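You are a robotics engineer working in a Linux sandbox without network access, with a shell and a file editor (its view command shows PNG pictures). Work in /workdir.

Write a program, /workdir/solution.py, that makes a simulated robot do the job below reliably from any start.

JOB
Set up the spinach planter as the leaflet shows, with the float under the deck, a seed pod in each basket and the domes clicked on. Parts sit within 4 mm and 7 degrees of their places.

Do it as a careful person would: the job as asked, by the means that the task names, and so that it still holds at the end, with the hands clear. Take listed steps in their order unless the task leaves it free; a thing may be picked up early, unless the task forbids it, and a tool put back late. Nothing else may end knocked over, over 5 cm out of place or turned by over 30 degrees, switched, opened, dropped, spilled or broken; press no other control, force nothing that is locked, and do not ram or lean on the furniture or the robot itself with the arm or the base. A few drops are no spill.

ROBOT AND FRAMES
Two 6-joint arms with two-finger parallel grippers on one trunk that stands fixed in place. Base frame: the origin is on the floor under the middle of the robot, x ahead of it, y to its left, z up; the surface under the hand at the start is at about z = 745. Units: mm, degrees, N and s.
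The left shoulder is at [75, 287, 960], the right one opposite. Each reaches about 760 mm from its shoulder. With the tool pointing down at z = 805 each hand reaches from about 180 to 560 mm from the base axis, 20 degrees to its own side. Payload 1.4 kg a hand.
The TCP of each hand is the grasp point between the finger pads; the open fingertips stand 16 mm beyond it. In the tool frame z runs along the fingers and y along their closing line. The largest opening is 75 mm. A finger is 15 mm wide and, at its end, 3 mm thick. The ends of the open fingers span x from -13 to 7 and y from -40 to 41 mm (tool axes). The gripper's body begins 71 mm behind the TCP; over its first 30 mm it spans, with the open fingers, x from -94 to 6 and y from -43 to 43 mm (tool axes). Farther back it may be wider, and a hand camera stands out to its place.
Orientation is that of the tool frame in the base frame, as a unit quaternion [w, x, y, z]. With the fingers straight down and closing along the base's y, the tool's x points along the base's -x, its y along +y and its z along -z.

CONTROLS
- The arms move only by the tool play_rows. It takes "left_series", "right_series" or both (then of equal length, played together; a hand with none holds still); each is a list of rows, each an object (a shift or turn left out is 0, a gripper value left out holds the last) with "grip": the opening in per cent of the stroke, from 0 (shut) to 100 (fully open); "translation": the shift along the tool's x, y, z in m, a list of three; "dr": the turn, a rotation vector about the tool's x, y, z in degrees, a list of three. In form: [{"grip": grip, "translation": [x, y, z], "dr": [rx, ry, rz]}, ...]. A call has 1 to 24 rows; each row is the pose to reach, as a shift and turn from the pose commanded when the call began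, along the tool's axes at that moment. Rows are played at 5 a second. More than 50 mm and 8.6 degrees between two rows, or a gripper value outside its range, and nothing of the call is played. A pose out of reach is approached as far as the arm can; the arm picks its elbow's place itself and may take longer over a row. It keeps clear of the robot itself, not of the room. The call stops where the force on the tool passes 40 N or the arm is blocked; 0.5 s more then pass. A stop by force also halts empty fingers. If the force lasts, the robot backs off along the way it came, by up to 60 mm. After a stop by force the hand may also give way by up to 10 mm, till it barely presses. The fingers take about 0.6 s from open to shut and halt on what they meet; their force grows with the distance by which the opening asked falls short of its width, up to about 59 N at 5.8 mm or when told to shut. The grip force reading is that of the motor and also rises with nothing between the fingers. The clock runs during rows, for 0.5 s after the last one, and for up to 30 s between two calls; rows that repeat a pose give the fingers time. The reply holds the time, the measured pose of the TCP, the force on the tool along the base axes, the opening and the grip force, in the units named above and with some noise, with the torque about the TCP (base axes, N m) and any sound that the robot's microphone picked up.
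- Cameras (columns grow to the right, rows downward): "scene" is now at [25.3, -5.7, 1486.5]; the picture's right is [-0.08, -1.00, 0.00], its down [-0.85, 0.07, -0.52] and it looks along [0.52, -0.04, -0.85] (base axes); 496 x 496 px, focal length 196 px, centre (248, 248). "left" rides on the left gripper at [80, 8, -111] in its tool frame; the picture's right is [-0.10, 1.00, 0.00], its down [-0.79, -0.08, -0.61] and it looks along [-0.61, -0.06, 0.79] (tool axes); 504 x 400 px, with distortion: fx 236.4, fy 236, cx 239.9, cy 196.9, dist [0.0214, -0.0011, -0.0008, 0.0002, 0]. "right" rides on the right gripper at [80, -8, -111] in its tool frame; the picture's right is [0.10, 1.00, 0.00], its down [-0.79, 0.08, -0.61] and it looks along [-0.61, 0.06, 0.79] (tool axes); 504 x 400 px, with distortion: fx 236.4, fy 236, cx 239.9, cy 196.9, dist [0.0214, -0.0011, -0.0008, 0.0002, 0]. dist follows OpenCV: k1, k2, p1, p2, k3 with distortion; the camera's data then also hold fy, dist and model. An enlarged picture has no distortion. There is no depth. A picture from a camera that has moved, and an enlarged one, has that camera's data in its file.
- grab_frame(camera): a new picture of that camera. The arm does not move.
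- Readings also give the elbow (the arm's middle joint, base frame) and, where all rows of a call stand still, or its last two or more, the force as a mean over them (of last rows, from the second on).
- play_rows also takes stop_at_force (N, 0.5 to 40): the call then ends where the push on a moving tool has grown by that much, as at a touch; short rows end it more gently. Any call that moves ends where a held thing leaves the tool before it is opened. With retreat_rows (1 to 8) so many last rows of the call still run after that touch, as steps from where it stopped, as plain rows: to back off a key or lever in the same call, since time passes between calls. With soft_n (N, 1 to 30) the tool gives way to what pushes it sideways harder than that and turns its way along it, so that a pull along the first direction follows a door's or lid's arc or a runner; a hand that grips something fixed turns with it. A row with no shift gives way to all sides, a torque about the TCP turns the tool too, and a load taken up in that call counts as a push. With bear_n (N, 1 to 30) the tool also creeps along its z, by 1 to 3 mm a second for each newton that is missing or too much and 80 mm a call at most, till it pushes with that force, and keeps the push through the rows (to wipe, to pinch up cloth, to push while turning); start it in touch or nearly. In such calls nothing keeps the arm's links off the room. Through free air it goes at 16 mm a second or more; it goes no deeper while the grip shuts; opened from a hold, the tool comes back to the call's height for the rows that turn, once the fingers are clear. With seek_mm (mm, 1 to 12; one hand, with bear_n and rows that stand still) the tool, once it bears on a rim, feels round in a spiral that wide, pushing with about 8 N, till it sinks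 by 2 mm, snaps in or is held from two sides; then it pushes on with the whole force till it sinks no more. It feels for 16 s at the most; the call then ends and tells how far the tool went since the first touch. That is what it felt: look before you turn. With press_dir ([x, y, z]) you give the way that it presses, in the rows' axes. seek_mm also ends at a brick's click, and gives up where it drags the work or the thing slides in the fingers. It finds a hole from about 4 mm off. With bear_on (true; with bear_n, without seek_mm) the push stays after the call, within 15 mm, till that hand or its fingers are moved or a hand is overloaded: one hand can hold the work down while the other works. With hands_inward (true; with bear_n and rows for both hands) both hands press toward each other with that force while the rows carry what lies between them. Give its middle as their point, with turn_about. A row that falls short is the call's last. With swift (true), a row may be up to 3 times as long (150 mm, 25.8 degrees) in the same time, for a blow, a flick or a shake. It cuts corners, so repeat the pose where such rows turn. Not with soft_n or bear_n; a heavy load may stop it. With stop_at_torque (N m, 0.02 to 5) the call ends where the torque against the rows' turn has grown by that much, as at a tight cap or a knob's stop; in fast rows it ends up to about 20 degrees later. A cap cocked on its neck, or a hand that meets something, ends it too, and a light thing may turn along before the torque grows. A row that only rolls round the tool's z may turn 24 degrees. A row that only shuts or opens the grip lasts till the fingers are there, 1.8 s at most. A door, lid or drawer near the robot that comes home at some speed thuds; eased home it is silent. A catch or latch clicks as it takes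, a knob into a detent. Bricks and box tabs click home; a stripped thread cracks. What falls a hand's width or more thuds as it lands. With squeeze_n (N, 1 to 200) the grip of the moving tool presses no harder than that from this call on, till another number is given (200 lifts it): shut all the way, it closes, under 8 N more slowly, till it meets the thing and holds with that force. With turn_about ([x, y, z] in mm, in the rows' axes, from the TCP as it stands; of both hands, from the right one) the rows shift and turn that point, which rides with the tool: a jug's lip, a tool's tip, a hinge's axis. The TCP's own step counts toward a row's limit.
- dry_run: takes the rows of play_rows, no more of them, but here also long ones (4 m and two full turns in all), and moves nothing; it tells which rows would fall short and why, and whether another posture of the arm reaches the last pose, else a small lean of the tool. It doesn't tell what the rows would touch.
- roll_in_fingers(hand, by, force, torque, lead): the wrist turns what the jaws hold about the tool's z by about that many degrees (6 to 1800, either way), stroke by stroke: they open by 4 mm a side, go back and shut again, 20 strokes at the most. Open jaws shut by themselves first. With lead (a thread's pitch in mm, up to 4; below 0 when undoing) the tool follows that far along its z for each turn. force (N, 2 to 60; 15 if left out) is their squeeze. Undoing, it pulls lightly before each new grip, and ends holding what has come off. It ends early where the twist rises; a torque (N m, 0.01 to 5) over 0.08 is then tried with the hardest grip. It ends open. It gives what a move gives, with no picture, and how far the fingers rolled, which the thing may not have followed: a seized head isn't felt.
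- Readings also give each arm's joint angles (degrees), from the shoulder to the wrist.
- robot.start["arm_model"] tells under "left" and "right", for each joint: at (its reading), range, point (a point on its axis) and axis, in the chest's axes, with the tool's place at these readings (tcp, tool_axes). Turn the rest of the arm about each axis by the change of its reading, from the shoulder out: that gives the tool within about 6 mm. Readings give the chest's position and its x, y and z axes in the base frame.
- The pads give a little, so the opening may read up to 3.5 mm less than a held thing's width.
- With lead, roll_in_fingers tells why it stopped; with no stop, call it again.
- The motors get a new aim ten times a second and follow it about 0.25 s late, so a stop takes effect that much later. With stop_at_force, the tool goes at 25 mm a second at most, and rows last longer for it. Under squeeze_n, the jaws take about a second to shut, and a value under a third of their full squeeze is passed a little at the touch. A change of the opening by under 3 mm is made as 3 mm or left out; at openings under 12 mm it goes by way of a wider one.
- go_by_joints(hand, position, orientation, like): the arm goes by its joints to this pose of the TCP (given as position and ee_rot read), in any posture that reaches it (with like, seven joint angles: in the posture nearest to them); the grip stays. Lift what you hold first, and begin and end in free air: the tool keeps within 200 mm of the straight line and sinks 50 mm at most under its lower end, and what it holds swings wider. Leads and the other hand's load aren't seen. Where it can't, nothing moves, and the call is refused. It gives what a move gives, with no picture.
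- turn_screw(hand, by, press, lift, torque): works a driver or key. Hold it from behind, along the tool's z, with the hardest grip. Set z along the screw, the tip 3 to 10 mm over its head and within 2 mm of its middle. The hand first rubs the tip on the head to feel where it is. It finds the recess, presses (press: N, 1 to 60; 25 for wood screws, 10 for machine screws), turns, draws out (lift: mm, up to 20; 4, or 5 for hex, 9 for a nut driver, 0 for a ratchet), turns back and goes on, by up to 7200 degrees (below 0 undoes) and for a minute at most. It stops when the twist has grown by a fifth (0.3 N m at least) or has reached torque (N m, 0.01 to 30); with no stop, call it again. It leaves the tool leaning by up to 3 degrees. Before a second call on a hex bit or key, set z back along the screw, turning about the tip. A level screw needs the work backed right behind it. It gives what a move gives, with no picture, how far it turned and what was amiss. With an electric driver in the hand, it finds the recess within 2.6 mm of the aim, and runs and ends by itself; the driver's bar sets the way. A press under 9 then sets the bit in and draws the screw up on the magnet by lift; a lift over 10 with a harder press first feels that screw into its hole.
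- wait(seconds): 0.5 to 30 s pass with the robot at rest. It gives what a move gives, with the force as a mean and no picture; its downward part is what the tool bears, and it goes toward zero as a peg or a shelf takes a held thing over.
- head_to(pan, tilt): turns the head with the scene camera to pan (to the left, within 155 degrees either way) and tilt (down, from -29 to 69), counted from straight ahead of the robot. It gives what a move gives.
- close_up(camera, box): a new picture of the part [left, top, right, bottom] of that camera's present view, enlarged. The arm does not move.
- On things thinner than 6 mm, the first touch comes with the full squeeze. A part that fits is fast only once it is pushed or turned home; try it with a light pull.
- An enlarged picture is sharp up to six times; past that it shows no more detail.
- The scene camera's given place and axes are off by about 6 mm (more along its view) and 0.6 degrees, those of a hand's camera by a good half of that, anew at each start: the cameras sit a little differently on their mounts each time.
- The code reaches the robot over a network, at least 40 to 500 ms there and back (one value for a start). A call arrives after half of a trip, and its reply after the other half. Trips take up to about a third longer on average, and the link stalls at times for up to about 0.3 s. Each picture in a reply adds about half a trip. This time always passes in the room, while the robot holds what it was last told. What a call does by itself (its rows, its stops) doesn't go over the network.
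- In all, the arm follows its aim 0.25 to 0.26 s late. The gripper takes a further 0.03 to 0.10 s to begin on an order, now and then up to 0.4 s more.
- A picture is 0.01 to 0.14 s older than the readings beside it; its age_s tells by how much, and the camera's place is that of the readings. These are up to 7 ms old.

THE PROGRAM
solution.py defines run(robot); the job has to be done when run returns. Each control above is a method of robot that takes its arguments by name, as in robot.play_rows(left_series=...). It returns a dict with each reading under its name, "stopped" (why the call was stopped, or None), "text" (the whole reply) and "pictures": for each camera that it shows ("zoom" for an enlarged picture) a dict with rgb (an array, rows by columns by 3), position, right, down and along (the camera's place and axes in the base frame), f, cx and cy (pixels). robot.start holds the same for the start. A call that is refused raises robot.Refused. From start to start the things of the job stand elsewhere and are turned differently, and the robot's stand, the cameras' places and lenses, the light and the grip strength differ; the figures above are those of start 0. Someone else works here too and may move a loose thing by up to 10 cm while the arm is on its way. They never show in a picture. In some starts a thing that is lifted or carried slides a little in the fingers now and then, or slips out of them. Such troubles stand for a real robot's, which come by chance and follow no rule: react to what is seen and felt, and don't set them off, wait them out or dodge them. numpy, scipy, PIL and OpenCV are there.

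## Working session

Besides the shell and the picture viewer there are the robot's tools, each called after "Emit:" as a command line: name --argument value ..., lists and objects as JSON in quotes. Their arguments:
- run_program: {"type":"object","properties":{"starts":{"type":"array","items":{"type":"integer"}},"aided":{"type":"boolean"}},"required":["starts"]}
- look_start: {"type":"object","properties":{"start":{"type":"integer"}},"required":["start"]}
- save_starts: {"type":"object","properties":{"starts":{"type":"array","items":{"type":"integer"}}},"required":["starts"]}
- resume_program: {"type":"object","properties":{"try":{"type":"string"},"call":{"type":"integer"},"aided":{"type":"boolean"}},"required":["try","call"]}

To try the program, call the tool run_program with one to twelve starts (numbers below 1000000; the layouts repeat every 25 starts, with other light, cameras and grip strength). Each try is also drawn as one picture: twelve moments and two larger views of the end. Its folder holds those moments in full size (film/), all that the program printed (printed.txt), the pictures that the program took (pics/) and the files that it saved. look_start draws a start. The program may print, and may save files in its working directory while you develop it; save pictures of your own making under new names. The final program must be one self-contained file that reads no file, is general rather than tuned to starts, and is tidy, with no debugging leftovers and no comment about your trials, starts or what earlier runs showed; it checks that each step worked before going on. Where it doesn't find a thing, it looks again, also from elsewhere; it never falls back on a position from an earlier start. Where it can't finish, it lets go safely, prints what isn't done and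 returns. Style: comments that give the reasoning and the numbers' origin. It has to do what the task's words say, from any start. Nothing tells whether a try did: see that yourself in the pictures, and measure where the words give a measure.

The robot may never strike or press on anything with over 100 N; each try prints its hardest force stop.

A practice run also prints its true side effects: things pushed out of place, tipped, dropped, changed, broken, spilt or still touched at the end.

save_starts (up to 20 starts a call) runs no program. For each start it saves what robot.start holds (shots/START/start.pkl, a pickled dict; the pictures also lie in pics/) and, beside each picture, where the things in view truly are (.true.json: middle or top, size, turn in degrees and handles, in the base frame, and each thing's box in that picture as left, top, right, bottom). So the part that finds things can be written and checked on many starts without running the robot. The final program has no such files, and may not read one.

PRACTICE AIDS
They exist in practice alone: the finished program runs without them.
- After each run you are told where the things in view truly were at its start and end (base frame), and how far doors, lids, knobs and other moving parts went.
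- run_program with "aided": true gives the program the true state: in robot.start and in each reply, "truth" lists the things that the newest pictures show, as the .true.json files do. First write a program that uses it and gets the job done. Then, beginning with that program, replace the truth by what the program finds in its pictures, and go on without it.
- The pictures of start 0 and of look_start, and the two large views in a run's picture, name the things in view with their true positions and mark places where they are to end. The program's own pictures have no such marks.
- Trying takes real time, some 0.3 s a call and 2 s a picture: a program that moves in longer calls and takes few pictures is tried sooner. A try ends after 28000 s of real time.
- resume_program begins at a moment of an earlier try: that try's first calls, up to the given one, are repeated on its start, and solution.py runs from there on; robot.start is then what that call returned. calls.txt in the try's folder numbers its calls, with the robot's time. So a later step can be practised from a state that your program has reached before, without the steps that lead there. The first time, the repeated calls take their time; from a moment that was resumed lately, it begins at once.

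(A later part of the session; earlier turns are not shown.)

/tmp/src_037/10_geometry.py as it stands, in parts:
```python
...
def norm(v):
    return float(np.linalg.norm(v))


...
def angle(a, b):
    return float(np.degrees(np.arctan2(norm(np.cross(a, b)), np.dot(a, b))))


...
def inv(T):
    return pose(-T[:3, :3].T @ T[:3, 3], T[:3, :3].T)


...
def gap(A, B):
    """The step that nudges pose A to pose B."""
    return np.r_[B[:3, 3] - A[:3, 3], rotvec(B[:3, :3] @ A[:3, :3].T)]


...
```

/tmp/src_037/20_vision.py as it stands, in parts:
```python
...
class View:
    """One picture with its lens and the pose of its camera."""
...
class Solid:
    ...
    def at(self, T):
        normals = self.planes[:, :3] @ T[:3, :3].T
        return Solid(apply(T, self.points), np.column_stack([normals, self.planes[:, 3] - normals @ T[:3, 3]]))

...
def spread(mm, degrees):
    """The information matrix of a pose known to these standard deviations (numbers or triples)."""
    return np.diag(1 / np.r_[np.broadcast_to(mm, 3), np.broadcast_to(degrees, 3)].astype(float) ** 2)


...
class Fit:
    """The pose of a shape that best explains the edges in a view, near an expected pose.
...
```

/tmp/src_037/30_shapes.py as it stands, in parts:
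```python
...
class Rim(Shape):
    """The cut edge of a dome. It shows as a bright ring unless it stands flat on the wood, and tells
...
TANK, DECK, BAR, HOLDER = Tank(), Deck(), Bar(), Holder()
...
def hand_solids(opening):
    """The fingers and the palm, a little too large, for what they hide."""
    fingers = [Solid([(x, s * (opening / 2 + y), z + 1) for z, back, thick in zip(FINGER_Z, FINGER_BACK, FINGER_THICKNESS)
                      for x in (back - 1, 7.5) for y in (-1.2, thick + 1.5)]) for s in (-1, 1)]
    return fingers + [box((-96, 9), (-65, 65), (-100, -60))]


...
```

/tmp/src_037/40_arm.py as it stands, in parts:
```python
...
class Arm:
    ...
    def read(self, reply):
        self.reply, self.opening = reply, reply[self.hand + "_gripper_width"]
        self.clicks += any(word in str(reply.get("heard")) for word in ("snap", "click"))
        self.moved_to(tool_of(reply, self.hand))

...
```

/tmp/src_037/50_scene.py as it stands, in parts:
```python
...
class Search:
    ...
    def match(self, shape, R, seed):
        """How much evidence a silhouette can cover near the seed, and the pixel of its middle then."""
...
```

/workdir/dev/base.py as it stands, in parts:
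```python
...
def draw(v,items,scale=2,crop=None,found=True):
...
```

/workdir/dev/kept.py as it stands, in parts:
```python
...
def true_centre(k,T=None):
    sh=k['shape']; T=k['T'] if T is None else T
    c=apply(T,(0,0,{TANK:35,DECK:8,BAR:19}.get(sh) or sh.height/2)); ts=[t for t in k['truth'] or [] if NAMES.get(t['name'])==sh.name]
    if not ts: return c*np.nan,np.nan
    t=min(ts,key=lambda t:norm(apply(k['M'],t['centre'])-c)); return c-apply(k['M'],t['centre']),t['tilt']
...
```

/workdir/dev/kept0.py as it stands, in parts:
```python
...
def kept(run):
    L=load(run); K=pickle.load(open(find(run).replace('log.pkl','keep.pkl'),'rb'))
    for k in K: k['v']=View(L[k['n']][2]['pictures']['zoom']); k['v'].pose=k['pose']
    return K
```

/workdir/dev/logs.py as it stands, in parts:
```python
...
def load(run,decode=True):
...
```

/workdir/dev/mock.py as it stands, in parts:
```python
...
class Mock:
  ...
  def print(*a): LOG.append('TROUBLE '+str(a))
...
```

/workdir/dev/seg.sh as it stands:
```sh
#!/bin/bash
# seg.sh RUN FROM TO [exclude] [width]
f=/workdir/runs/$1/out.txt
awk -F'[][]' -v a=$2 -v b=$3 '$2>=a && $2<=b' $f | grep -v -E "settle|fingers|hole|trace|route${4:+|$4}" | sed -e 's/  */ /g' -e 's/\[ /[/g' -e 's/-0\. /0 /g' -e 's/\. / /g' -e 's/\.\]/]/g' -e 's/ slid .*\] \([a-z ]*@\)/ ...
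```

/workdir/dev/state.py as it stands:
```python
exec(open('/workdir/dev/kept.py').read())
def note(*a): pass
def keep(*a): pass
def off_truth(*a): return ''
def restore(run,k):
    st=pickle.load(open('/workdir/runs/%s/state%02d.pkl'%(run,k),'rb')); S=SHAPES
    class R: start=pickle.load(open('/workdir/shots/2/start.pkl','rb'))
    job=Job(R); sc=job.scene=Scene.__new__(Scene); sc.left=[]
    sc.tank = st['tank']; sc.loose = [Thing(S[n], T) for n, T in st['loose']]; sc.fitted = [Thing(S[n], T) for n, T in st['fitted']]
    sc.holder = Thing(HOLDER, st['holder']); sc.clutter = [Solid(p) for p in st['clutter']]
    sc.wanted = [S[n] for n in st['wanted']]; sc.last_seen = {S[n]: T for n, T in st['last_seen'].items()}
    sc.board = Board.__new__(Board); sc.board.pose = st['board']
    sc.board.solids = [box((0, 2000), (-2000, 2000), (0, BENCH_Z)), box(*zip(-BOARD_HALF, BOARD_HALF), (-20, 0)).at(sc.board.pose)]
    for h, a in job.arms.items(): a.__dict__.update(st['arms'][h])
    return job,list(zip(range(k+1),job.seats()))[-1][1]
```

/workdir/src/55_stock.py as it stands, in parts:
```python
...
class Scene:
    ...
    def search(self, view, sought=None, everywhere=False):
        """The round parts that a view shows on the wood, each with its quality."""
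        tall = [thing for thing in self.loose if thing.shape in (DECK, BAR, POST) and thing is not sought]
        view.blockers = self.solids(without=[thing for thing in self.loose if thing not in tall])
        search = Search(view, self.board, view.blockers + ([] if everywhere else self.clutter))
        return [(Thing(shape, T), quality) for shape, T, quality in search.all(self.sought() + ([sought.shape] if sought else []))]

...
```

```bash
cd /workdir && cat > /tmp/q1.py <<'E'
exec(open('/workdir/dev/state.py').read())
L=load('038_start69',False)
job,seat=restore('038_start69',1)
sc=job.scene
K=kept('038_start69')
print(set(k['tag'] for k in K))
k=[k for k in K if k['tool'] is None][-1]; print(k['tag'],k['n'])
def view_at(n):
    p=dict(list(L[n][2]['pictures'].values())[0]); p['rgb']=cv2.imdecode(p['rgb'],1); return View(p)
corr=k['pose']@inv(k['v'].given)
ims=[]
for n in (84,85,154,155):
    if not L[n][2].get('pictures'): continue
    v=view_at(n); v.pose=corr@v.given
    fit=Fit(v,TANK,sc.tank,spread((3, 3, 0.2), (0.05, 0.05, 1))); print(n,fit.support,fit.weakest,fit.samples,gap(sc.tank,fit.pose))
    ims.append(draw(v,[(TANK,fit.pose)],2)[250:750])
cv2.imwrite('/tmp/a.png',np.vstack(ims[:1]+ims[-1:])[...,::-1])
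E
python3 /tmp/q1.py
```

```text
{'over', 'held', 'seated', 'again', 'bearings', 'close'}
seated 86
85 0.759075907590759 0.5682283512261248 303 [0.   0.   0.03 0.   0.   0.  ]
155 0.5577557755775577 0.3086973803879484 303 [ 0.31  1.06  0.03  0.   -0.01 -0.09]
```

View /tmp/a.png

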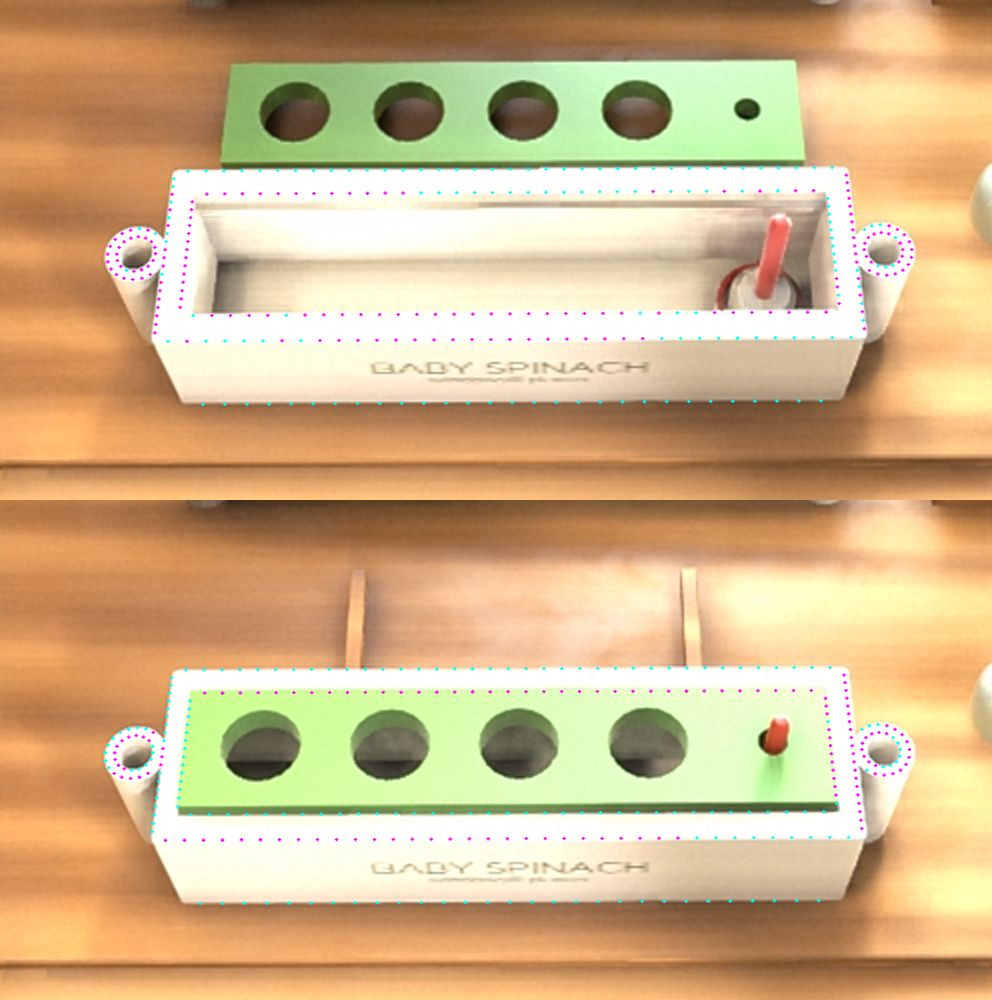

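```bash
cd /workdir && dev/seg.sh 038_start21 586 720 "survey|long" 170 | head -90
```

```text
[586] basket 0.48 [0.1 0.8 0 -0.2 0.3 0 ] (([1.1, -3 , 65 ]), 0, -3.0)
[586] seated dome [0.25, 0.07999999821186066, 0.09000000357627869] TRUE (([1.1, 53 , 104 ]), 0, 104.0)
[586] ===== 13 dome cpu 143
[587] basket 0.96 [-0.7 -0.5 0 0.4 -0.2 0 ] (([0.1, -61 , 65 ]), 0, 39.0)
[587] seated dome [-0.38999998569488525, -0.8600000143051147, 0.9100000262260437] TRUE (([1.1, 53 , 104 ]), 0, 104.0)
[590] plan right 2.7 [395.4 -237.5 772.9] tilt 0 q [0 37 108 41 -7 78] 64 hold [0 0 17] 10
[592] rim 0.33 24 4.1 0.3 [1 3.5 27.4 153 64.5 -31.9] dome@[392 -240 769] t156 ERR [-5.1 -2.3 -5.2] t0
[592] again [(0.99, 'dome@[395 -238 773] t1 ERR [-1.7 -0.3 -0.5] t0')]
[592] plan right 1.8 [395.1 -237.7 772.7] tilt 1 q [0 37 107 42 -7 77] 64 hold [0 0 17] 10
[594] close 1.0 1.0 90 0.2 [-0.2 -0.1 0.2 -0.3 0.4 0 ] dome@[395 -238 774] t2 ERR [-1.7 -0.3 -0.3] t0
[595] reach [-0.5 0.4 -0.2 0.1 0.1 -0.1]
[597] grip [-0.8 0.3 -0.4 0.1 0.2 -0.1] width 41.8 44
[600] held 0.88 0.74 43 0.9 [0.4 -0.6 1.8 0.8 0.7 -0.1] dome@[480 -40 903] t1 ERR [0.7 -0.1 0.9] t1
[601] place q [24 55 44 83 -8 101] (-1.9999999999999751, 59)
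[604] bearings 0.86 0.56 88 [0.2 -1 -1.4 0 0 0.1] dome@[420 -40 882] t0 ERR [0 -0.5 -1.5] t0
[607] lined [0.4 -1.4] 0.1
[608] lower [1.1 -0.5] [0.2, -1.1, 1.4] dome@[418 -39 870] t0 ERR [-0.7 -1.2 -1.7] t1
[612] lined [0.5 -1.3] 0.1
[613] lower [1 6] [1.3, 0.2, 4.3] dome@[419 -39 865] t0 ERR [-0.9 -2 -2.2] t0
[618] basket 0.65 [1.2 1.2 0 -0.1 0.1 0 ] (([1.1, -60 , 65 ]), 0, 37.0)
[618] seated dome [0.1599999964237213, -0.03999999910593033, 0.38999998569488525] TRUE (([2.1, -68 , 106 ]), 15, 86.0)
[621] bearings 0.89 0.8 182 [0.3 0.8 -1.1 0 0.2 0 ] None
[623] touch right [35 43 63 66 2 7] [0.1 0.5 5.2 0.3 -0.2 0.2] (([2.1, -68 , 106 ]), 15, 86.0)
[624] wiggled [0 0.4 7 0.4 -0.3 0 ] None
[625] touch right [36 43 64 65 2 8] [0.3 0.6 4.8 0.4 -0.4 0 ] (([3.1, -65 , 107 ]), 8, 88.0)
[626] plan right 2.2 [419.4 -40.1 863 ] tilt 0 q [36 43 69 61 -3 -21] 64 hold [-0.5 0 20 ] 10
[629] reach [-0.1 -0.7 -0.5 0.1 0 -0.1]
[631] grip [0 -0.6 0.1 0.1 0 -0.2] width 41.8 44
[635] lower [1.9 8.8] [0.0, -1.0, 8.1] dome@[392 -310 787] t1 ERR [-3.4 -2.3 2.6] t75
[641] basket 0.35 [0.8 3.4 0 -1 0.6 0 ] (([-0.6, -6.1, 65 ]), 0, -18.0)
[641] seated dome [-0.38999998569488525, -0.699999988079071, 0.3199999928474426] TRUE (([0.2, 50.9, 104 ]), 0, 105.0)
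[644] BOARD [0 -1 0 0 0 0] 0.09
[644] plan right 4.4 [395.1 -313.2 778.2] tilt 90 q [-18 36 113 37 -18 83] 64 hold [0 0 17] 70
[646] rim 0.29 21 1.9 0.28 [-3.9 -13.8 8.9 81.2 22.8 47.5] dome@[394 -312 770] t171 ERR [-0.4 0.8 -8.5] t91
[646] again [(0.86, 'dome@[392 -312 778] t90 ERR [-2.3 0.5 -0.9] t91')]
[646] plan right 3.9 [392.5 -311.2 778.1] tilt 90 q [-18 33 118 33 -18 89] 64 hold [0 0 17] 70
[648] close 0.89 0.8 80 4.7 [0.4 -1.8 0.4 -2.6 0.7 0 ] dome@[393 -314 779] t87 ERR [-1.8 -1.2 0.3] t91
[649] reach [-0.7 0 -0.2 -0.1 0.3 -0.2]
[651] grip [-0.9 0 -0.2 -0.1 0.3 -0.1] width 41.4 44
[654] SLIDE dome [3.9 -2.3 -0.2] [418.0, -47.0, 898.0] 0
[655] held 0.45 0.09 28 1.4 [-1.3 -1.8 1.5 0.4 -0.7 0 ] dome@[419 -46 899] t0 ERR [-2.1 0.5 0.9] t0
[658] SLIDE dome [-2.7 6.3 1.8] [167.0, -559.0, 1010.0] 48
[661] SLIDE dome [-3.6 -3.2 -1.8] [392.0, -310.0, 812.0] 89
[663] lower [1.2 0.3] [1.9, -0.4, 1.8] dome@[390 -311 778] t90 ERR [-6.3 -1.5 -0.7] t90
[668] basket 0.34 [0.7 3.5 0 -0.8 0.5 0 ] (([-0.7, -6.1, 65 ]), 0, -18.0)
[668] seated dome [-0.38999998569488525, -0.699999988079071, 0.28999999165534973] TRUE (([0.1, 50.9, 104 ]), 0, 105.0)
[671] plan right 7.1 [395.4 -310.6 778 ] tilt 91 q [-1 48 86 59 2 1] 64 hold [0 0 17] 80
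[673] rim 0.49 35 0.7 0.48 [-2 0 -0.4 0.1 1.6 3 ] dome@[392 -310 778] t92 ERR [-4.6 -1.4 -1.4] t91
[673] again [(0.76, 'dome@[394 -311 778] t90 ERR [-2.6 -2.2 -0.6] t91')]
[673] plan right 6.5 [393.2 -310.6 778.4] tilt 90 q [-1 47 88 58 2 4] 64 hold [0 0 17] 80
[675] close 0.81 0.62 66 1.2 [-1.3 0.3 -0.3 0 0.2 1 ] dome@[393 -310 778] t90 ERR [-3.8 -1.6 -1 ] t91
[676] reach [-0.3 -1.2 0.8 -0.1 -0.1 -0.1]
[678] grip [-0.1 -0.6 1.2 0.1 -0.1 -0.3] width 41.8 44
[680] SLIDE dome [6.4 -3.9 -2.2] [482.0, -47.0, 897.0] 3
[682] held 0.65 0.26 43 12.1 [1.3 -5.4 -3 -1.2 -4.4 0.2] dome@[483 -48 896] t5 ERR [-0.6 -2.6 -0.8] t3
[683] place q [13 40 100 -4 -73 -39] (-1.9999999999999503, 59)
[689] lined [1 0.1] 0.3
[690] lower [1 -0.6] [-2.1, -1.1, 1.0] dome@[421 -44 870] t0 ERR [-2.6 -1.9 1.2] t1
[691] lined [1 -0.6] 0.3
[692] lower [0.9 -0.4] [-1.4, 0.8, 1.4] dome@[421 -45 858] t0 ERR [-2 -2.6 1.4] t1
[698] basket 0.08 [-2.5 2 0 -0.7 -0.8 0 ] (([-0.7, -6.1, 65 ]), 0, -18.0)
[698] seated dome [0.14000000059604645, -0.009999999776482582, 0.029999999329447746] TRUE (([2.5, -57.2, 95 ]), 0, -72.0)
[701] bearings 0.83 0.62 170 [0.5 1.6 -0.7 -0.1 0.3 0 ] None
[704] touch right [35 43 66 64 2 6] [-0.9 0.4 -4.1 0.2 0 0 ] (([2.5, -57.2, 95 ]), 0, -72.0)
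[705] push 15 [-1.6 -1.4 -9.5 -0.5 0.6 0.1] [-2.3, -0.5, 12.1] dome@[422 -45 861] t0 ERR [-2 -3.8 8.8] t0
[706] push 18 [-1.7 -1.5 -9.5 -0.7 0.7 -0.2] [-2.0, -1.3, 12.6] dome@[422 -45 861] t0 ERR [-2 -3.8 8.8] t0
[707] push 21 [-2.2 -1.1 -9.9 -0.3 1.1 -0.2] [-0.8, 0.1, 14.2] dome@[422 -45 861] t0 ERR [-2 -3.8 9.8] t0
[708] push 24 [-2.5 -1 -10.4 -0.4 1 0.1] [1.2, -1.1, 17.7] dome@[422 -45 861] t0 ERR [-2 -3.8 9.8] t0
[709] push 27 [-2.4 -1.4 -10.9 -0.5 0.9 0 ] [1.4, -0.1, 22.2] dome@[422 -45 861] t0 ERR [-2 -3.8 9.8] t0
[713] basket 0.17 [-5.1 -0.1 -0.1 0.1 -1.2 0 ] (([-0.7, -6.1, 65 ]), 0, -18.0)
[713] seated dome [0.14000000059604645, -0.009999999776482582, 0.009999999776482582] TRUE (([1.5, -57.1, 95 ]), 0, -73.0)
[716] bearings 0.86 0.61 177 [0.3 1.8 -0.8 -0.1 0.1 0 ] None
```

```bash
cd /workdir && dev/seg.sh 038_start21 320 345 "long" 200 | head -30; grep -n -i "board" runs/038_start21/out.txt | head -5
```

```text
[320] seated pod [-0.3400000035762787, -0.8500000238418579, 0.8199999928474426] TRUE (([0.2, 52.1, 73 ]), 0, 31.0)
[320] ===== 9 pod cpu 79
[321] seated pod [-1.3200000524520874, -1.5800000429153442, 0.15000000596046448] TRUE (([0.2, 52.1, 73 ]), 0, 31.0)
[324] survey 0.95 dome@[544 -329 774] t0 ERR [0.2 -1.7 -0.4] t0
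[324] survey 0.95 dome@[395 -238 774] t0 ERR [-1.4 -0.1 -0.3] t0
[324] survey 0.94 dome@[367 -334 774] t0 ERR [-2 -0.4 -0.3] t0
[324] survey 0.89 dome@[467 -255 774] t0 ERR [69.9 -18 -0.4] t0
[324] survey 0.89 pod@[672 307 776] t0 ERR [12.5 5.5 -12 ] t0
[324] plan left 6.7 [672.2 306.6 780 ] tilt 0 q [3 64 54 26 14 14] 46 hold [0 0 54] 40
[326] edges pod 0.69 0.13 48 [-2.4 -8.2 1.1 -0.3 -2.3 0 ] pod@[669 298 777] t3 ERR [8.8 -2.6 -10.9] t0
[326] again []
[326] PRINT the pod is not where it was seen; trying again
[330] seated pod [-1.3300000429153442, -1.5800000429153442, 0.15000000596046448] TRUE (([0.2, 52.1, 73 ]), 0, 31.0)
[333] survey 0.96 dome@[544 -329 774] t0 ERR [0.2 -1.7 -0.4] t0
[333] survey 0.94 dome@[395 -237 774] t0 ERR [-1.6 -0.1 -0.4] t0
[333] survey 0.94 dome@[367 -334 774] t0 ERR [-2.1 -0.4 -0.3] t0
[333] survey 0.91 dome@[467 -255 774] t0 ERR [69.9 -18 -0.4] t0
[333] survey 0.89 pod@[672 307 776] t0 ERR [12.5 5.5 -12 ] t0
[333] plan left 7.9 [672.2 306.6 780 ] tilt 0 q [11 65 62 12 48 36] 46 hold [0 0 54] 60
[336] edges pod 0.58 0.17 36 [-3.7 -15.8 1.5 -0.3 -0.4 0 ] pod@[668 291 778] t1 ERR [8.6 -10.1 -10.4] t0
[336] again []
[336] PRINT the pod is not where it was seen; trying again
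[341] seated pod [-1.3300000429153442, -1.590000033378601, 0.20000000298023224] TRUE (([0.2, 52.2, 73 ]), 0, 31.0)
[344] survey 0.96 dome@[544 -329 774] t0 ERR [0.3 -1.8 -0.4] t0
[344] survey 0.95 dome@[395 -238 774] t0 ERR [-1.4 -0.1 -0.3] t0
[344] survey 0.93 dome@[367 -334 774] t0 ERR [-2.1 -0.4 -0.3] t0
[344] survey 0.88 dome@[467 -256 774] t0 ERR [70 -18.2 -0.4] t0
[344] survey 0.88 pod@[672 307 776] t0 ERR [12.5 5.5 -11.9] t0
[344] plan left 8.7 [672.3 306.6 780.1] tilt 0 q [3 64 54 26 14 14] 46 hold [0 0 54] 40
744:[644] BOARD [ 0. -1.  0.  0.  0.  0.] 0.09
```

```bash
cd /workdir && dev/seg.sh 038_start71 494 662 "survey|long" 150 | head -80
```

```text
[494] basket 0.28 [-1 0.8 0 -0.4 -0.3 0 ] (([-0.9, 52 , 65 ]), 0, -42.0)
[494] seated dome [0.17000000178813934, 0.07999999821186066, 0.28999999165534973] TRUE (([-0., 108., 104]), 0, 96.0)
[494] ===== 12 dome cpu 99
[495] basket 1.0 [-1.4 1.5 0 -0.2 0.2 0 ] (([0.2, -4 , 65 ]), 0, -40.0)
[495] seated dome [-0.4399999976158142, -0.7699999809265137, 0.75] TRUE (([-0., 108., 104]), 0, 96.0)
[498] plan right 3.7 [395.2 -237.6 772.8] tilt 0 q [0 36 109 41 -8 77] 64 hold [0 0 17] 10
[500] rim 0.35 25 4.5 0.32 [-0.4 5.5 31.6 150.4 63.3 -36.3] dome@[391 -238 774] t152 ERR [-6 0 -0.5] t0
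[500] again [(0.98, 'dome@[396 -237 774] t1 ERR [-0.6 0.9 -0.5] t0')]
[500] plan right 2.8 [396.3 -237.3 772.8] tilt 1 q [0 37 108 42 -7 77] 64 hold [0 0 17] 10
[502] close 1.0 1.0 88 0.2 [-0.5 0.2 -0.1 0 0.3 0 ] dome@[396 -237 773] t1 ERR [-1.1 1 -0.5] t0
[503] reach [-0.8 -0.3 -1.4 -0.1 0 0.2]
[505] grip [-1.1 -1.4 -1.4 0 0.1 0.2] width 41.8 44
[508] held 0.75 0.38 36 2.8 [1.5 -0.7 1.9 1.6 0.1 0 ] dome@[483 -37 903] t1 ERR [0.3 2.6 1.4] t0
[508] TAKEN as slid dome@[482 -36 907] t6 ERR [-0.8 2.9 5.5] t0
[516] lower [0.5 0.1] [-0.6, -1.2, 2.9] dome@[390 -310 781] t0 ERR [-1.4 0.3 4.9] t6
[521] basket 1.0 [0 0.1 0 -0.1 0.6 0 ] (([0.2, -4 , 65 ]), 0, -40.0)
[521] seated dome [-0.4399999976158142, -0.7699999809265137, 0.7300000190734863] TRUE (([-0., 108., 104]), 0, 96.0)
[524] plan right 4.0 [390.6 -310.7 772.9] tilt 0 q [-4 26 121 27 -16 -61] 64 hold [-1 0 19.8] 20
[527] rim 0.4 29 6.8 0.36 [-5.4 -14.9 30.3 -101.8 99.3 48.9] dome@[383 -315 776] t132 ERR [-8.8 -3.4 2.5] t0
[527] again [(0.98, 'dome@[390 -312 774] t0 ERR [-2 -0.9 0.2] t0')]
[527] plan right 3.1 [389.8 -312.1 773.4] tilt 0 q [-5 26 121 27 -16 -61] 64 hold [-1 0 19.8] 20
[529] close 0.97 0.92 78 0.4 [-0.3 0.3 0.4 0.5 0.4 0 ] dome@[390 -312 775] t1 ERR [-2.2 -0.7 0.6] t0
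[530] reach [-1.4 0.9 -1.8 0.3 0.3 0.1]
[533] HEARD None stopped in row 1 (right hand): the force on the tool passed its limit at 40 N (the readings are from after the stop); the commanded p
[533] PRINT right arm: stopped in row 1 (right hand): the force on the tool passed its limit at 40 N (the readings are from after the stop); the comma
[540] basket 1.0 [0 0 0 -0.1 0.6 0 ] (([0.2, -4 , 65 ]), 0, -40.0)
[540] seated dome [-0.4300000071525574, -0.7699999809265137, 0.75] TRUE (([-0., 108., 104]), 0, 96.0)
[543] plan right 5.4 [542.2 -329.4 772.9] tilt 0 q [-11 45 95 18 -30 -46] 64 hold [-1.9 0 19.3] 40
[546] rim 0.4 29 1.9 0.39 [-2 -8 32.3 -66.7 160.5 5.5] dome@[539 -337 773] t173 ERR [-3.6 -7.1 -0.6] t0
[546] again [(0.97, 'dome@[540 -330 774] t1 ERR [-3 -0.8 0.5] t0')]
[546] plan right 4.4 [539.8 -330.3 773.7] tilt 1 q [-11 45 95 18 -31 -46] 64 hold [-1.9 0 19.3] 40
[548] close 0.96 0.86 86 1.3 [0 -0.3 0.8 0.8 0.4 0 ] dome@[540 -331 775] t1 ERR [-2.9 -1.3 1.2] t0
[549] reach [-0.8 0 0.7 -0.1 0.2 0.2]
[551] grip [-0.8 0.3 1.2 0 0.1 0.2] width 41.8 44
[554] held 0.63 0.16 33 7.2 [2.1 -6.7 3.1 -1.3 -1.8 0 ] dome@[426 11 904] t2 ERR [2.3 -6.4 2.1] t1
[555] place q [32 40 69 59 -37 -66] (-1.9999999999999538, 58)
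[558] bearings 0.92 0.55 69 [-1 0 -1 0.3 -0.2 -0.2] dome@[421 18 882] t0 ERR [1.7 -4.6 0.2] t1
[561] lined [0.3 -1.5] 0.1
[562] lower [1.1 -1.1] [-1.6, -0.8, 0.4] dome@[420 16 870] t0 ERR [0.6 -7.3 1.7] t1
[567] lined [0.7 -1.4] 0.1
[568] lower [0.9 9.2] [0.2, -0.4, 5.6] dome@[421 17 868] t0 ERR [-0.9 -5.8 0.9] t0
[574] basket 0.64 [0.5 -0.3 0 -0.6 0.3 0 ] (([0.1, -3 , 65 ]), 0, -39.0)
[574] seated dome [0.10999999940395355, 0.0, 0.07999999821186066] TRUE (([0.1, 5 , 105 ]), 16, 135.0)
[579] bearings 0.78 0.53 91 [0.3 0.1 -1.3 0 0.1 0 ] None
[581] touch left [-37 41 67 63 11 36] [-0.6 0.5 1.8 0.1 -0.1 0.1] (([0.1, 5 , 105 ]), 16, 135.0)
[582] push 15 [-1 0.9 0 0.2 -0.3 -0.4] [0.4, -0.8, 19.0] dome@[422 15 861] t0 ERR [0.6 -9.6 -1.2] t16
[583] push 18 [-0.4 1.5 -0.6 0.2 -0.2 0 ] [-1.6, 0.0, 20.3] dome@[422 15 861] t0 ERR [0.6 -9.6 -1.2] t17
[584] push 21 [-0.5 1.6 -0.9 0.3 -0.1 0.1] [-3.0, 1.1, 20.3] dome@[422 15 861] t0 ERR [0.6 -9.6 -1.2] t16
[585] push 24 [-0.9 1.8 -1.6 0.3 0 0.2] [-2.5, 0.2, 23.8] dome@[422 15 861] t0 ERR [0.6 -9.6 -1.2] t17
[586] push 27 [-2 3.3 -6.2 1 0.6 0 ] [-3.1, 1.4, 25.4] dome@[422 15 861] t0 ERR [-0.4 -9.6 -1.2] t17
[591] basket 0.69 [0.9 -0.5 0 -0.5 0.3 0 ] (([0.1, -4 , 65 ]), 0, -39.0)
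[591] seated dome [0.10999999940395355, -0.009999999776482582, 0.11999999731779099] TRUE (([0.1, 5 , 105 ]), 17, 137.0)
[595] bearings 0.8 0.57 90 [0.2 0.1 -1.3 0 0.1 0 ] None
[597] touch left [-37 41 66 62 11 36] [0.7 -1.3 2.4 -0.2 -0.3 0.3] (([0.1, 5 , 105 ]), 16, 137.0)
[598] push 15 [0.8 -0.1 -0.3 0.1 -0.3 -0.1] [-4.2, 2.1, 16.4] dome@[422 15 861] t0 ERR [0.6 -9.6 -1.2] t17
[599] push 18 [0.7 -0.1 -0.6 0 -0.4 -0.1] [-0.4, -0.8, 21.9] dome@[422 15 861] t0 ERR [-0.4 -9.6 -1.2] t17
[600] push 21 [0.9 0.3 -0.9 0.3 -0.3 0 ] [-2.5, 0.3, 21.6] dome@[422 15 861] t0 ERR [-0.4 -9.6 -1.2] t17
[601] push 24 [-0.3 1.1 -2.5 0.4 -0.1 0.1] [-1.5, 1.6, 25.1] dome@[422 15 861] t0 ERR [-0.4 -9.6 -1.2] t17
[602] push 27 [-0.6 1.3 -4.7 0.7 0.3 0 ] [-3.3, 0.4, 26.0] dome@[422 15 861] t0 ERR [-0.4 -9.6 -1.2] t17
[607] basket 0.6 [1.3 -0.4 0 -0.5 0.3 0 ] (([1.1, -4 , 65 ]), 0, -39.0)
[607] seated dome [0.10000000149011612, -0.009999999776482582, 0.12999999523162842] TRUE (([1.1, 5 , 105 ]), 17, 137.0)
[607] plan left 5.5 [422.2 15.1 863 ] tilt 0 q [-37 46 64 63 4 7] 64 hold [0 0 17] 10
[610] reach [-0.1 0.3 0.3 0.1 0 0.2]
[612] grip [0.2 0.1 1.1 0.1 0 0.2] width 42.0 44
[616] lower [0.8 1 ] [0.4, 0.5, 3.0] dome@[391 295 779] t0 ERR [2.3 -6.7 -0.2] t14
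[622] basket 1.0 [-1 -1.6 0 0 0.5 0 ] (([-0.9, -4.7, 65 ]), 0, -38.0)
[622] seated dome [-0.41999998688697815, -0.7599999904632568, 0.6800000071525574] TRUE (([-0.1, 107.3, 104 ]), 0, 96.0)
[625] plan left 5.9 [389.4 298.1 772.9] tilt 0 q [-1 28 117 33 11 58] 64 hold [-0.5 0 20 ] 10
[628] rim 0.4 29 2.5 0.39 [-2.4 8.4 30.3 114.8 110.9 -37.6] dome@[384 300 773] t149 ERR [-6.7 1.1 -1 ] t0
[628] again [(0.94, 'dome@[389 300 774] t0 ERR [-2 0.9 -0.2] t0')]
[628] plan left 4.9 [389 299.7 773 ] tilt 0 q [-1 28 117 33 10 58] 64 hold [-0.5 0 20 ] 10
[630] close 0.96 0.85 76 0.6 [-0.3 0.2 -0.4 0.7 -0.4 0 ] dome@[389 300 773] t1 ERR [-2.5 0.9 -0.6] t0
[631] reach [-0.1 0.1 0.3 0 0.1 0.2]
[633] grip [0.1 -0.2 0.4 -0.1 0.2 0.2] width 41.5 44
[636] held 0.84 0.46 43 0.8 [0.3 -0.3 1.6 1 -0.3 0 ] dome@[361 14 901] t1 ERR [1.3 1.1 0.7] t0
[637] place q [-43 33 77 68 12 60] (-1.9999999999999858, 58)
[640] bearings 0.83 0.69 63 [-1.1 0 -0.3 0 -0.1 -0.1] dome@[419 15 882] t0 ERR [-0.8 1 -0.3] t1
[642] lined [0.2 -0.9] 0.3
[643] lower [0.4 0.2] [-0.6, -0.9, 1.5] dome@[420 14 871] t0 ERR [0.1 0.4 -0.1] t1
[644] lined [0.4 0.2] 0.3
```

```bash
cd /workdir && cat > /tmp/d1.py <<'E'
import glob,re,numpy as np
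rows=[]
for f in sorted(glob.glob('/workdir/runs/0[23][0-9]_start*/out.txt')):
    run=f.split('/')[-2]
    if int(run[:3])<28: continue
    lines=open(f).read().split('\n'); last=None; cur=None
    for i,l in enumerate(lines):
        if '=====' in l: cur=l.split()[3]
        if cur!='dome': continue
        m=re.match(r'\[(\d+)\] lower \[\s*([-\d.]+)\s+([-\d.]+)\s*\] (\[.*?\]) dome@\[(.*?)\] t(\d+) ERR \[(.*?)\] t(\d+)',l)
        if m: last=m
        s=re.match(r'\[(\d+)\] seated dome .* TRUE \(\(\[(.*?)\]\), (\d+)',l)
        if s and last:
            z=float(last[5].split()[2])
            if z>850:
                b=re.search(r'\(\(\[(.*?)\]\)',lines[i-1])
                d=np.array([float(x) for x in s[2].split(',')]); bb=np.array([float(x) for x in b[1].split(',')]) if b else d*np.nan
                rows.append((run,int(s[1]),float(last[2]),float(last[3]),int(last[8]),d-bb,int(s[3]),d[2]))
            last=None
rows=[r for r in rows if abs(r[5][1])<20]
print(len(rows))
short=np.array([r[3] for r in rows]); tilt=np.array([r[6] for r in rows]); z=np.array([r[7] for r in rows])
for lo,hi in ((-9,1.5),(1.5,3),(3,4.5),(4.5,6),(6,7.5),(7.5,12)):
    m=(short>=lo)&(short<hi); print(lo,hi,m.sum(),'tilted>3:',(tilt[m]>3).sum(),'high',(z[m]>106.5).sum())
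for r in rows:
    if r[6]>3 or r[7]>106.5: print(r)
E
python3 /tmp/d1.py; grep -c "wiggled" runs/03[0-8]_start*/out.txt | grep -v ":0" | tr '\n' ' '
```

```text
195
-9 1.5 0 tilted>3: 0 high 0
1.5 3 3 tilted>3: 0 high 0
3 4.5 73 tilted>3: 0 high 0
4.5 6 86 tilted>3: 0 high 0
6 7.5 27 tilted>3: 4 high 0
7.5 12 6 tilted>3: 2 high 0
('033_start59', 528, 1.9, 7.7, 1, array([-7., -5., 40.]), 17, np.float64(105.0))
('034_start64', 402, 2.9, 6.4, 1, array([ 2.,  7., 41.]), 15, np.float64(106.0))
('036_start104', 464, 1.0, 6.0, 1, array([ 8., -5., 40.]), 16, np.float64(105.0))
('036_start108', 464, 2.8, 6.6, 1, array([-3.,  7., 41.]), 15, np.float64(106.0))
('038_start21', 618, 1.0, 6.0, 0, array([ 1., -8., 41.]), 15, np.float64(106.0))
('038_start71', 574, 0.9, 9.2, 0, array([ 0.,  8., 40.]), 16, np.float64(105.0))
runs/032_start30/out.txt:2 runs/032_start31/out.txt:1 runs/032_start36/out.txt:2 runs/032_start38/out.txt:1 runs/032_start40/out.txt:1 runs/033_start42/out.txt:2 runs/033_start55/out.txt:3 runs/033_start57/out.txt:2 runs/033_start59/out.txt:3 runs/033_start60/out.txt:2 runs/033_start66/out.txt:1 runs/034_start61/out.txt:1 runs/034_start76/out.txt:1 runs/034_start78/out.txt:1 runs/034_start80/out.txt:2 runs/035_start83/out.txt:9 runs/035_start84/out.txt:1 runs/035_start86/out.txt:2 runs/035_start89/out.txt:1 runs/035_start90/out.txt:1 runs/035_start92/out.txt:1 runs/036_start102/out.txt:1 runs/036_start104/out.txt:1 runs/036_start107/out.txt:1 runs/036_start108/out.txt:2 runs/036_start109/out.txt:1 runs/036_start93/out.txt:2 runs/038_start21/out.txt:1 runs/038_start48/out.txt:1 runs/038_start72/out.txt:1 runs/038_start73/out.txt:1 
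```

```bash
cd /workdir && cat > /tmp/q2.py <<'E'
exec(open('/workdir/dev/state.py').read())
L=load('038_start71',False)
for n in range(527,538):
    name,args,r=L[n][:3]
    s=args.get('right_series') or args.get('left_series') or []
    t=[x for x in r.get('truth') or [] if x['name']=='grow dome' and abs(x['centre'][1]+310)<40 and x['centre'][0]<450]
    print(n,name,len(s),s[-1] if len(s) and 'translation' not in s[-1] else '',r.get('right_position'),r.get('right_force'),r.get('right_wrist_torque'),r.get('right_gripper_width'),r.get('right_gripper_force'),[(x['centre'],x['tilt']) for x in t],r.get('stopped') and r['stopped'][:50])
E
python3 /tmp/q2.py; sed -n '/def see_held/,/def backdrop/p' src/70_job.py | grep "# dev"; grep -n "def keep" -A12 dev/harness.py; ls dev
```

```text
527 close_up 0  None None None None None [([387.0, -311.0, 774.0], 0)] None
528 play_rows 7  [375.7, -324.2, 808.1] [0.0, 0.2, 1.4] [-0.05, 0.05, 0.05] 63.5 0.0 [([387.0, -311.0, 774.0], 0)] None
529 close_up 0  None None None None None [([387.0, -311.0, 774.0], 0)] None
530 play_rows 6  [380.7, -314.5, 777.3] [-0.9, -0.3, 2.0] [0.01, 0.0, 0.06] 63.5 0.0 [([387.0, -311.0, 774.0], 0)] None
531 play_rows 1  [381.1, -315.0, 777.5] [-0.3, -0.7, -1.7] [0.03, -0.03, 0.02] 63.5 0.1 [([387.0, -311.0, 774.0], 0)] None
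532 play_rows 1  [380.8, -314.9, 777.5] [1.5, 0.1, 0.3] [0.04, -0.04, 0.04] 63.5 0.1 [([387.0, -311.0, 774.0], 0)] None
533 play_rows 1 {'grip': 0.0} [381.7, -314.8, 778.7] [2.3, -1.0, 0.4] [0.02, 0.06, 0.06] 41.5 27.3 [([387.0, -310.0, 775.0], 2)] stopped in row 1 (right hand): the force on the to
534 play_rows 1  [381.7, -315.2, 778.7] [0.6, 0.1, -0.4] [0.0, -0.02, 0.03] 41.5 26.9 [([387.0, -310.0, 775.0], 2)] None
535 play_rows 1 {'grip': 74.0} [381.4, -315.6, 778.8] [0.0, -0.3, 0.6] [-0.04, 0.05, 0.0] 55.5 0.0 [([387.0, -310.0, 774.0], 0)] None
536 play_rows 7  [370.8, -331.1, 824.7] [0.7, 1.9, -2.1] [-0.06, -0.04, -0.02] 55.5 0.0 [([387.0, -310.0, 774.0], 0)] None
537 go_by_joints 0  [370.5, -330.6, 824.7] [1.5, 0.4, 0.7] [0.04, 0.04, -0.02] 55.5 0.1 [([387.0, -310.0, 774.0], 0)] None
        keep("held", view, shape, fit.pose, arm) if fit.samples < (12 if shape is POST else 20) else 0  # dev
            note("held unseen", fit.samples, off_truth(shape, expected))  # dev
        note("held", round(fit.support, 2), round(fit.weakest, 2), fit.count, round(fit.surprise, 1), gap(expected, fit.pose), "slid", round(other.support, 2), round(other.weakest, 2), gap(expected, other.pose), off_truth(shape, fit.pose))  # dev
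            note("TAKEN as slid", off_truth(shape, best.pose))  # dev
        keep("held", view, shape, best.pose, arm)  # dev
40:def keep(tag, view, shape, T, arm=None):
41-    sc = _D.get('scene')
42-    _pk.dump(dict(n=_D['R'].n, tag=tag, pose=view.pose, shape=shape.name, T=T, tool=arm and arm.tool, opening=arm and arm.opening, M=_D.get('M'),
43-                  blockers=[(s.points, s.planes) for s in view.blockers], fingers=[(s.points, s.planes) for s in view.fingers], tank=sc and sc.tank, board=sc and hasattr(sc, 'board') and sc.board.pose,
44-                  held=arm and arm.held and arm.held.pose, doubt=arm and arm.held_doubt, fitted=sc and [(t.shape.name, t.pose) for t in sc.fitted]), _D['keep']); _D['keep'].flush()
45-def _truths(name):
46-    return [t for t in _D['R'].truth or [] if _NAMES.get(t['name'], t['name']) == name or name in t['name']]
47-def dev_frame(sc):
48-    _D['scene'] = sc
49-    d = _truths('deck')
50-    if d: _D['true_tank'] = pose(vec(d[0]['centre'][0] - 100, d[0]['centre'][1], 757)); _D['M'] = sc.tank @ inv(_D['true_tank'])
51-def _nearest(shape, T):
52-    c = apply(T, (0, 0, {TANK: 35}.get(shape) or shape.height / 2))
base.py
calib0.py
calib1.py
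calib2.py
common.py
data.py
domes.py
edit.py
ends.py
ev.sh
exp_collect.py
exp_fine.py
exp_press.py
exp_seek.py
exp_shapes.py
exp_survey.py
first.py
harness.py
kept.py
kept0.py
kin0.py
logs.py
mock.py
only1.py
replay.py
seg.sh
shapefit.py
state.py
t.py
t2.py
t3.py
trace.py
```

```bash
cd /workdir && cat > /tmp/h1.py <<'E'
exec(open('/workdir/dev/state.py').read())
import os
from multiprocessing import Pool
def one(run):
    out=[]
    try: K=kept(run,['held'],['dome'])
    except Exception as e: return out
    for k in K:
        if k['tool'] is None: continue
        e,t=true_centre(k); e0,_=true_centre(k,k['tool']@k['held'])
        v=k['v']
        out.append(dict(run=run,n=k['n'],e=e,e0=e0,t=t,T=k['T'],tool=k['tool'],held=k['held'],doubt=k['doubt'],opening=k['opening'],pose=v.pose,M=k['M'],truth=[x for x in k['truth'] or [] if x['name']=='grow dome'],
                        pic=dict(rgb=v.rgb,f=v.f[0],fy=v.f[1],cx=v.centre[0]+.5,cy=v.centre[1]+.5,position=v.given[:3,3],right=v.given[:3,0],down=v.given[:3,1],along=v.given[:3,2])))
    return out
runs=sorted(r.split('/')[-2] for r in glob.glob('/workdir/runs/03[2-8]_start*/keep.pkl'))
with Pool(4) as p: D=sum(p.map(one,runs),[])
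pickle.dump(D,open('/tmp/domes_held.pkl','wb'))
print(len(D))
E=np.array([d['tool'][:3,:3].T@d['e'] for d in D]); E0=np.array([d['tool'][:3,:3].T@d['e0'] for d in D])
ok=~np.isnan(E).any(1)&(np.linalg.norm(E0,axis=1)<20)
print(ok.sum(),np.nanmean(E[ok],0),np.nanstd(E[ok],0),np.nanmean(E0[ok],0),np.nanstd(E0[ok],0))
for d,e,e0,o in zip(D,E,E0,ok):
    if o and (norm(e-e0)>4): print(d['run'],d['n'],e.round(1),e0.round(1),d['t'],round(angle(d['T'][:3,2],Z)))
E
nproc; time python3 /tmp/h1.py; head -30 dev/domes.py
```

```text
2
297
226 [ 0.4   0.28 -0.4 ] [0.96 0.93 1.2 ] [0.59 0.33 0.88] [1.49 1.07 1.53]
032_start36 507 [ 1.1  0.5 -0. ] [ 3.4  1.5 -3.5] 1 2
033_start52 509 [-0.5  2.4 -2.5] [-1.6  0.3  1.5] 105 103
033_start59 506 [-0.3  1.4 -0.2] [-0.1  1.6 -6.4] 1 1
033_start60 635 [ 3.1 -1.4 -0.5] [ 4.5 -1.9  4. ] 1 2
034_start68 504 [ 0.3  0.6 -0.8] [-2.5  0.7  2.3] 2 2
034_start77 400 [ 0.6  0.2 -0.2] [ 3.1 -0.7 -3.8] 0 1
034_start77 525 [ 2. -1. -5.] [-0.3 -1.5  1.3] 90 90
034_start77 554 [ 3.3 -0.3 -5.1] [-1.9 -1.  -0.1] 87 87
034_start77 569 [ 0.8 -0.7 -0. ] [-3.8 -0.8 -4.5] 2 2
035_start86 446 [ 0.1 -0.3 -0.6] [ 3.1 -1.2  2. ] 1 2
036_start102 514 [ 0.7  0.7 -3.8] [-0.9  1.1  0.6] 90 89
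036_start102 554 [ 1.1  0.4 -0.4] [-0.6  0.1 -5.7] 4 3
036_start93 379 [0.1 0.  0.1] [0.1 0.4 5.5] 3 2
038_start21 682 [ 1.2  0.7 -2.4] [-2.7  0.5  2. ] 3 5
038_start71 508 [ 3.9 -0.  -4.9] [ 3.8 -0.2  1.1] 0 6
038_start71 554 [ 3.9 -0.6 -5.9] [ 0.9 -0.7  0.7] 1 2
038_start73 364 [-2.5  0.6  6.8] [ 1.2 -1.3  2.5] 1 11
exec(open('/workdir/dev/kept.py').read())
import os
def board_at(T):
    b=Board.__new__(Board); b.pose=T; return b
def samples():
    if os.path.exists('/tmp/domes.pkl'): S=pickle.load(open('/tmp/domes.pkl','rb'))
    else:
        S=[]
        for run in ('015_start0','015_start2','015_start3','015_start4','015_start7','014_start9','015_start5'):
            K=kept(run); L=load(run,False)
            for k in K:
                if k['shape'] is DOME and k['tag'] in('again','close'):
                    e,t=true_centre(k); n=k['n']
                    if norm(e)<15: S.append((run,n,L[n][2]['pictures']['zoom'],k['pose'],k['tool'],k['opening'],k['board'],apply(k['T'],(0,0,16.75))-e,t))
            k=[k for k in K if k['tag']=='seated'][0]; n=k['n']; C=k['pose']@inv(k['v'].given)
            for m in range(n+1,n+4):
                p=L[m][2]['pictures']['zoom']; v=View(dict(p,rgb=cv2.imdecode(p['rgb'],1))); v.pose=C@v.given
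                for t in L[m][2]['truth']:
                    c=apply(k['M'],t['centre'])
                    if t['name']=='grow dome' and v.within(v.project(c),25): S.append((run,m,p,v.pose,None,0,k['board'],c,t['tilt']))
        pickle.dump(S,open('/tmp/domes.pkl','wb'))
    for run,n,p,P,tool,op,board,c,t in S:
        v=View(dict(p,rgb=cv2.imdecode(p['rgb'],1))); v.pose=P
        if tool is not None: v.fingers=[s.at(tool) for s in hand_solids(op)]
        yield run,n,v,board_at(board),c,t,tool is not None
if __name__=='__main__':
    for run,n,v,board,c,t,hand in samples():
        s=Search(v,board,[]); out=[]
        for tilts in ((0,),(180,),(90,)):
            POSTURES[DOME]=tilts; r=s.explain((DOME,),v.project(c))
real	0m7.150s
user	0m9.270s
sys	0m3.171s
```

```bash
cd /workdir && cat > /tmp/h2.py <<'E'
exec(open('/workdir/dev/state.py').read())
D=pickle.load(open('/tmp/domes_held.pkl','rb'))
want=[('038_start71',508),('038_start71',554),('038_start73',364),('038_start21',655),('038_start49',508),('034_start77',525),('038_start21',600),('036_start104',None)]
tiles=[]
for run,n in want:
    d=[d for d in D if d['run']==run and (n is None or d['n']==n)]
    if not d: continue
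    d=d[0]; v=View(d['pic']); v.pose=d['pose']; v.fingers=[s.at(d['tool']) for s in hand_solids(d['opening'])]
    m=Rim(d['held'][1,:2]); im=draw(v,[(m,d['T'])],1); im=cv2.resize(im,(504,400)); cv2.putText(im,'%s %d'%(run,d['n']),(2,14),0,0.5,(255,255,0)); tiles.append(im)
while len(tiles)%3: tiles.append(0*tiles[0])
cv2.imwrite('/tmp/a.png',np.vstack([np.hstack(tiles[i:i+3]) for i in range(0,len(tiles),3)])[...,::-1])
E
python3 /tmp/h2.py
```

```text
(no output)
```

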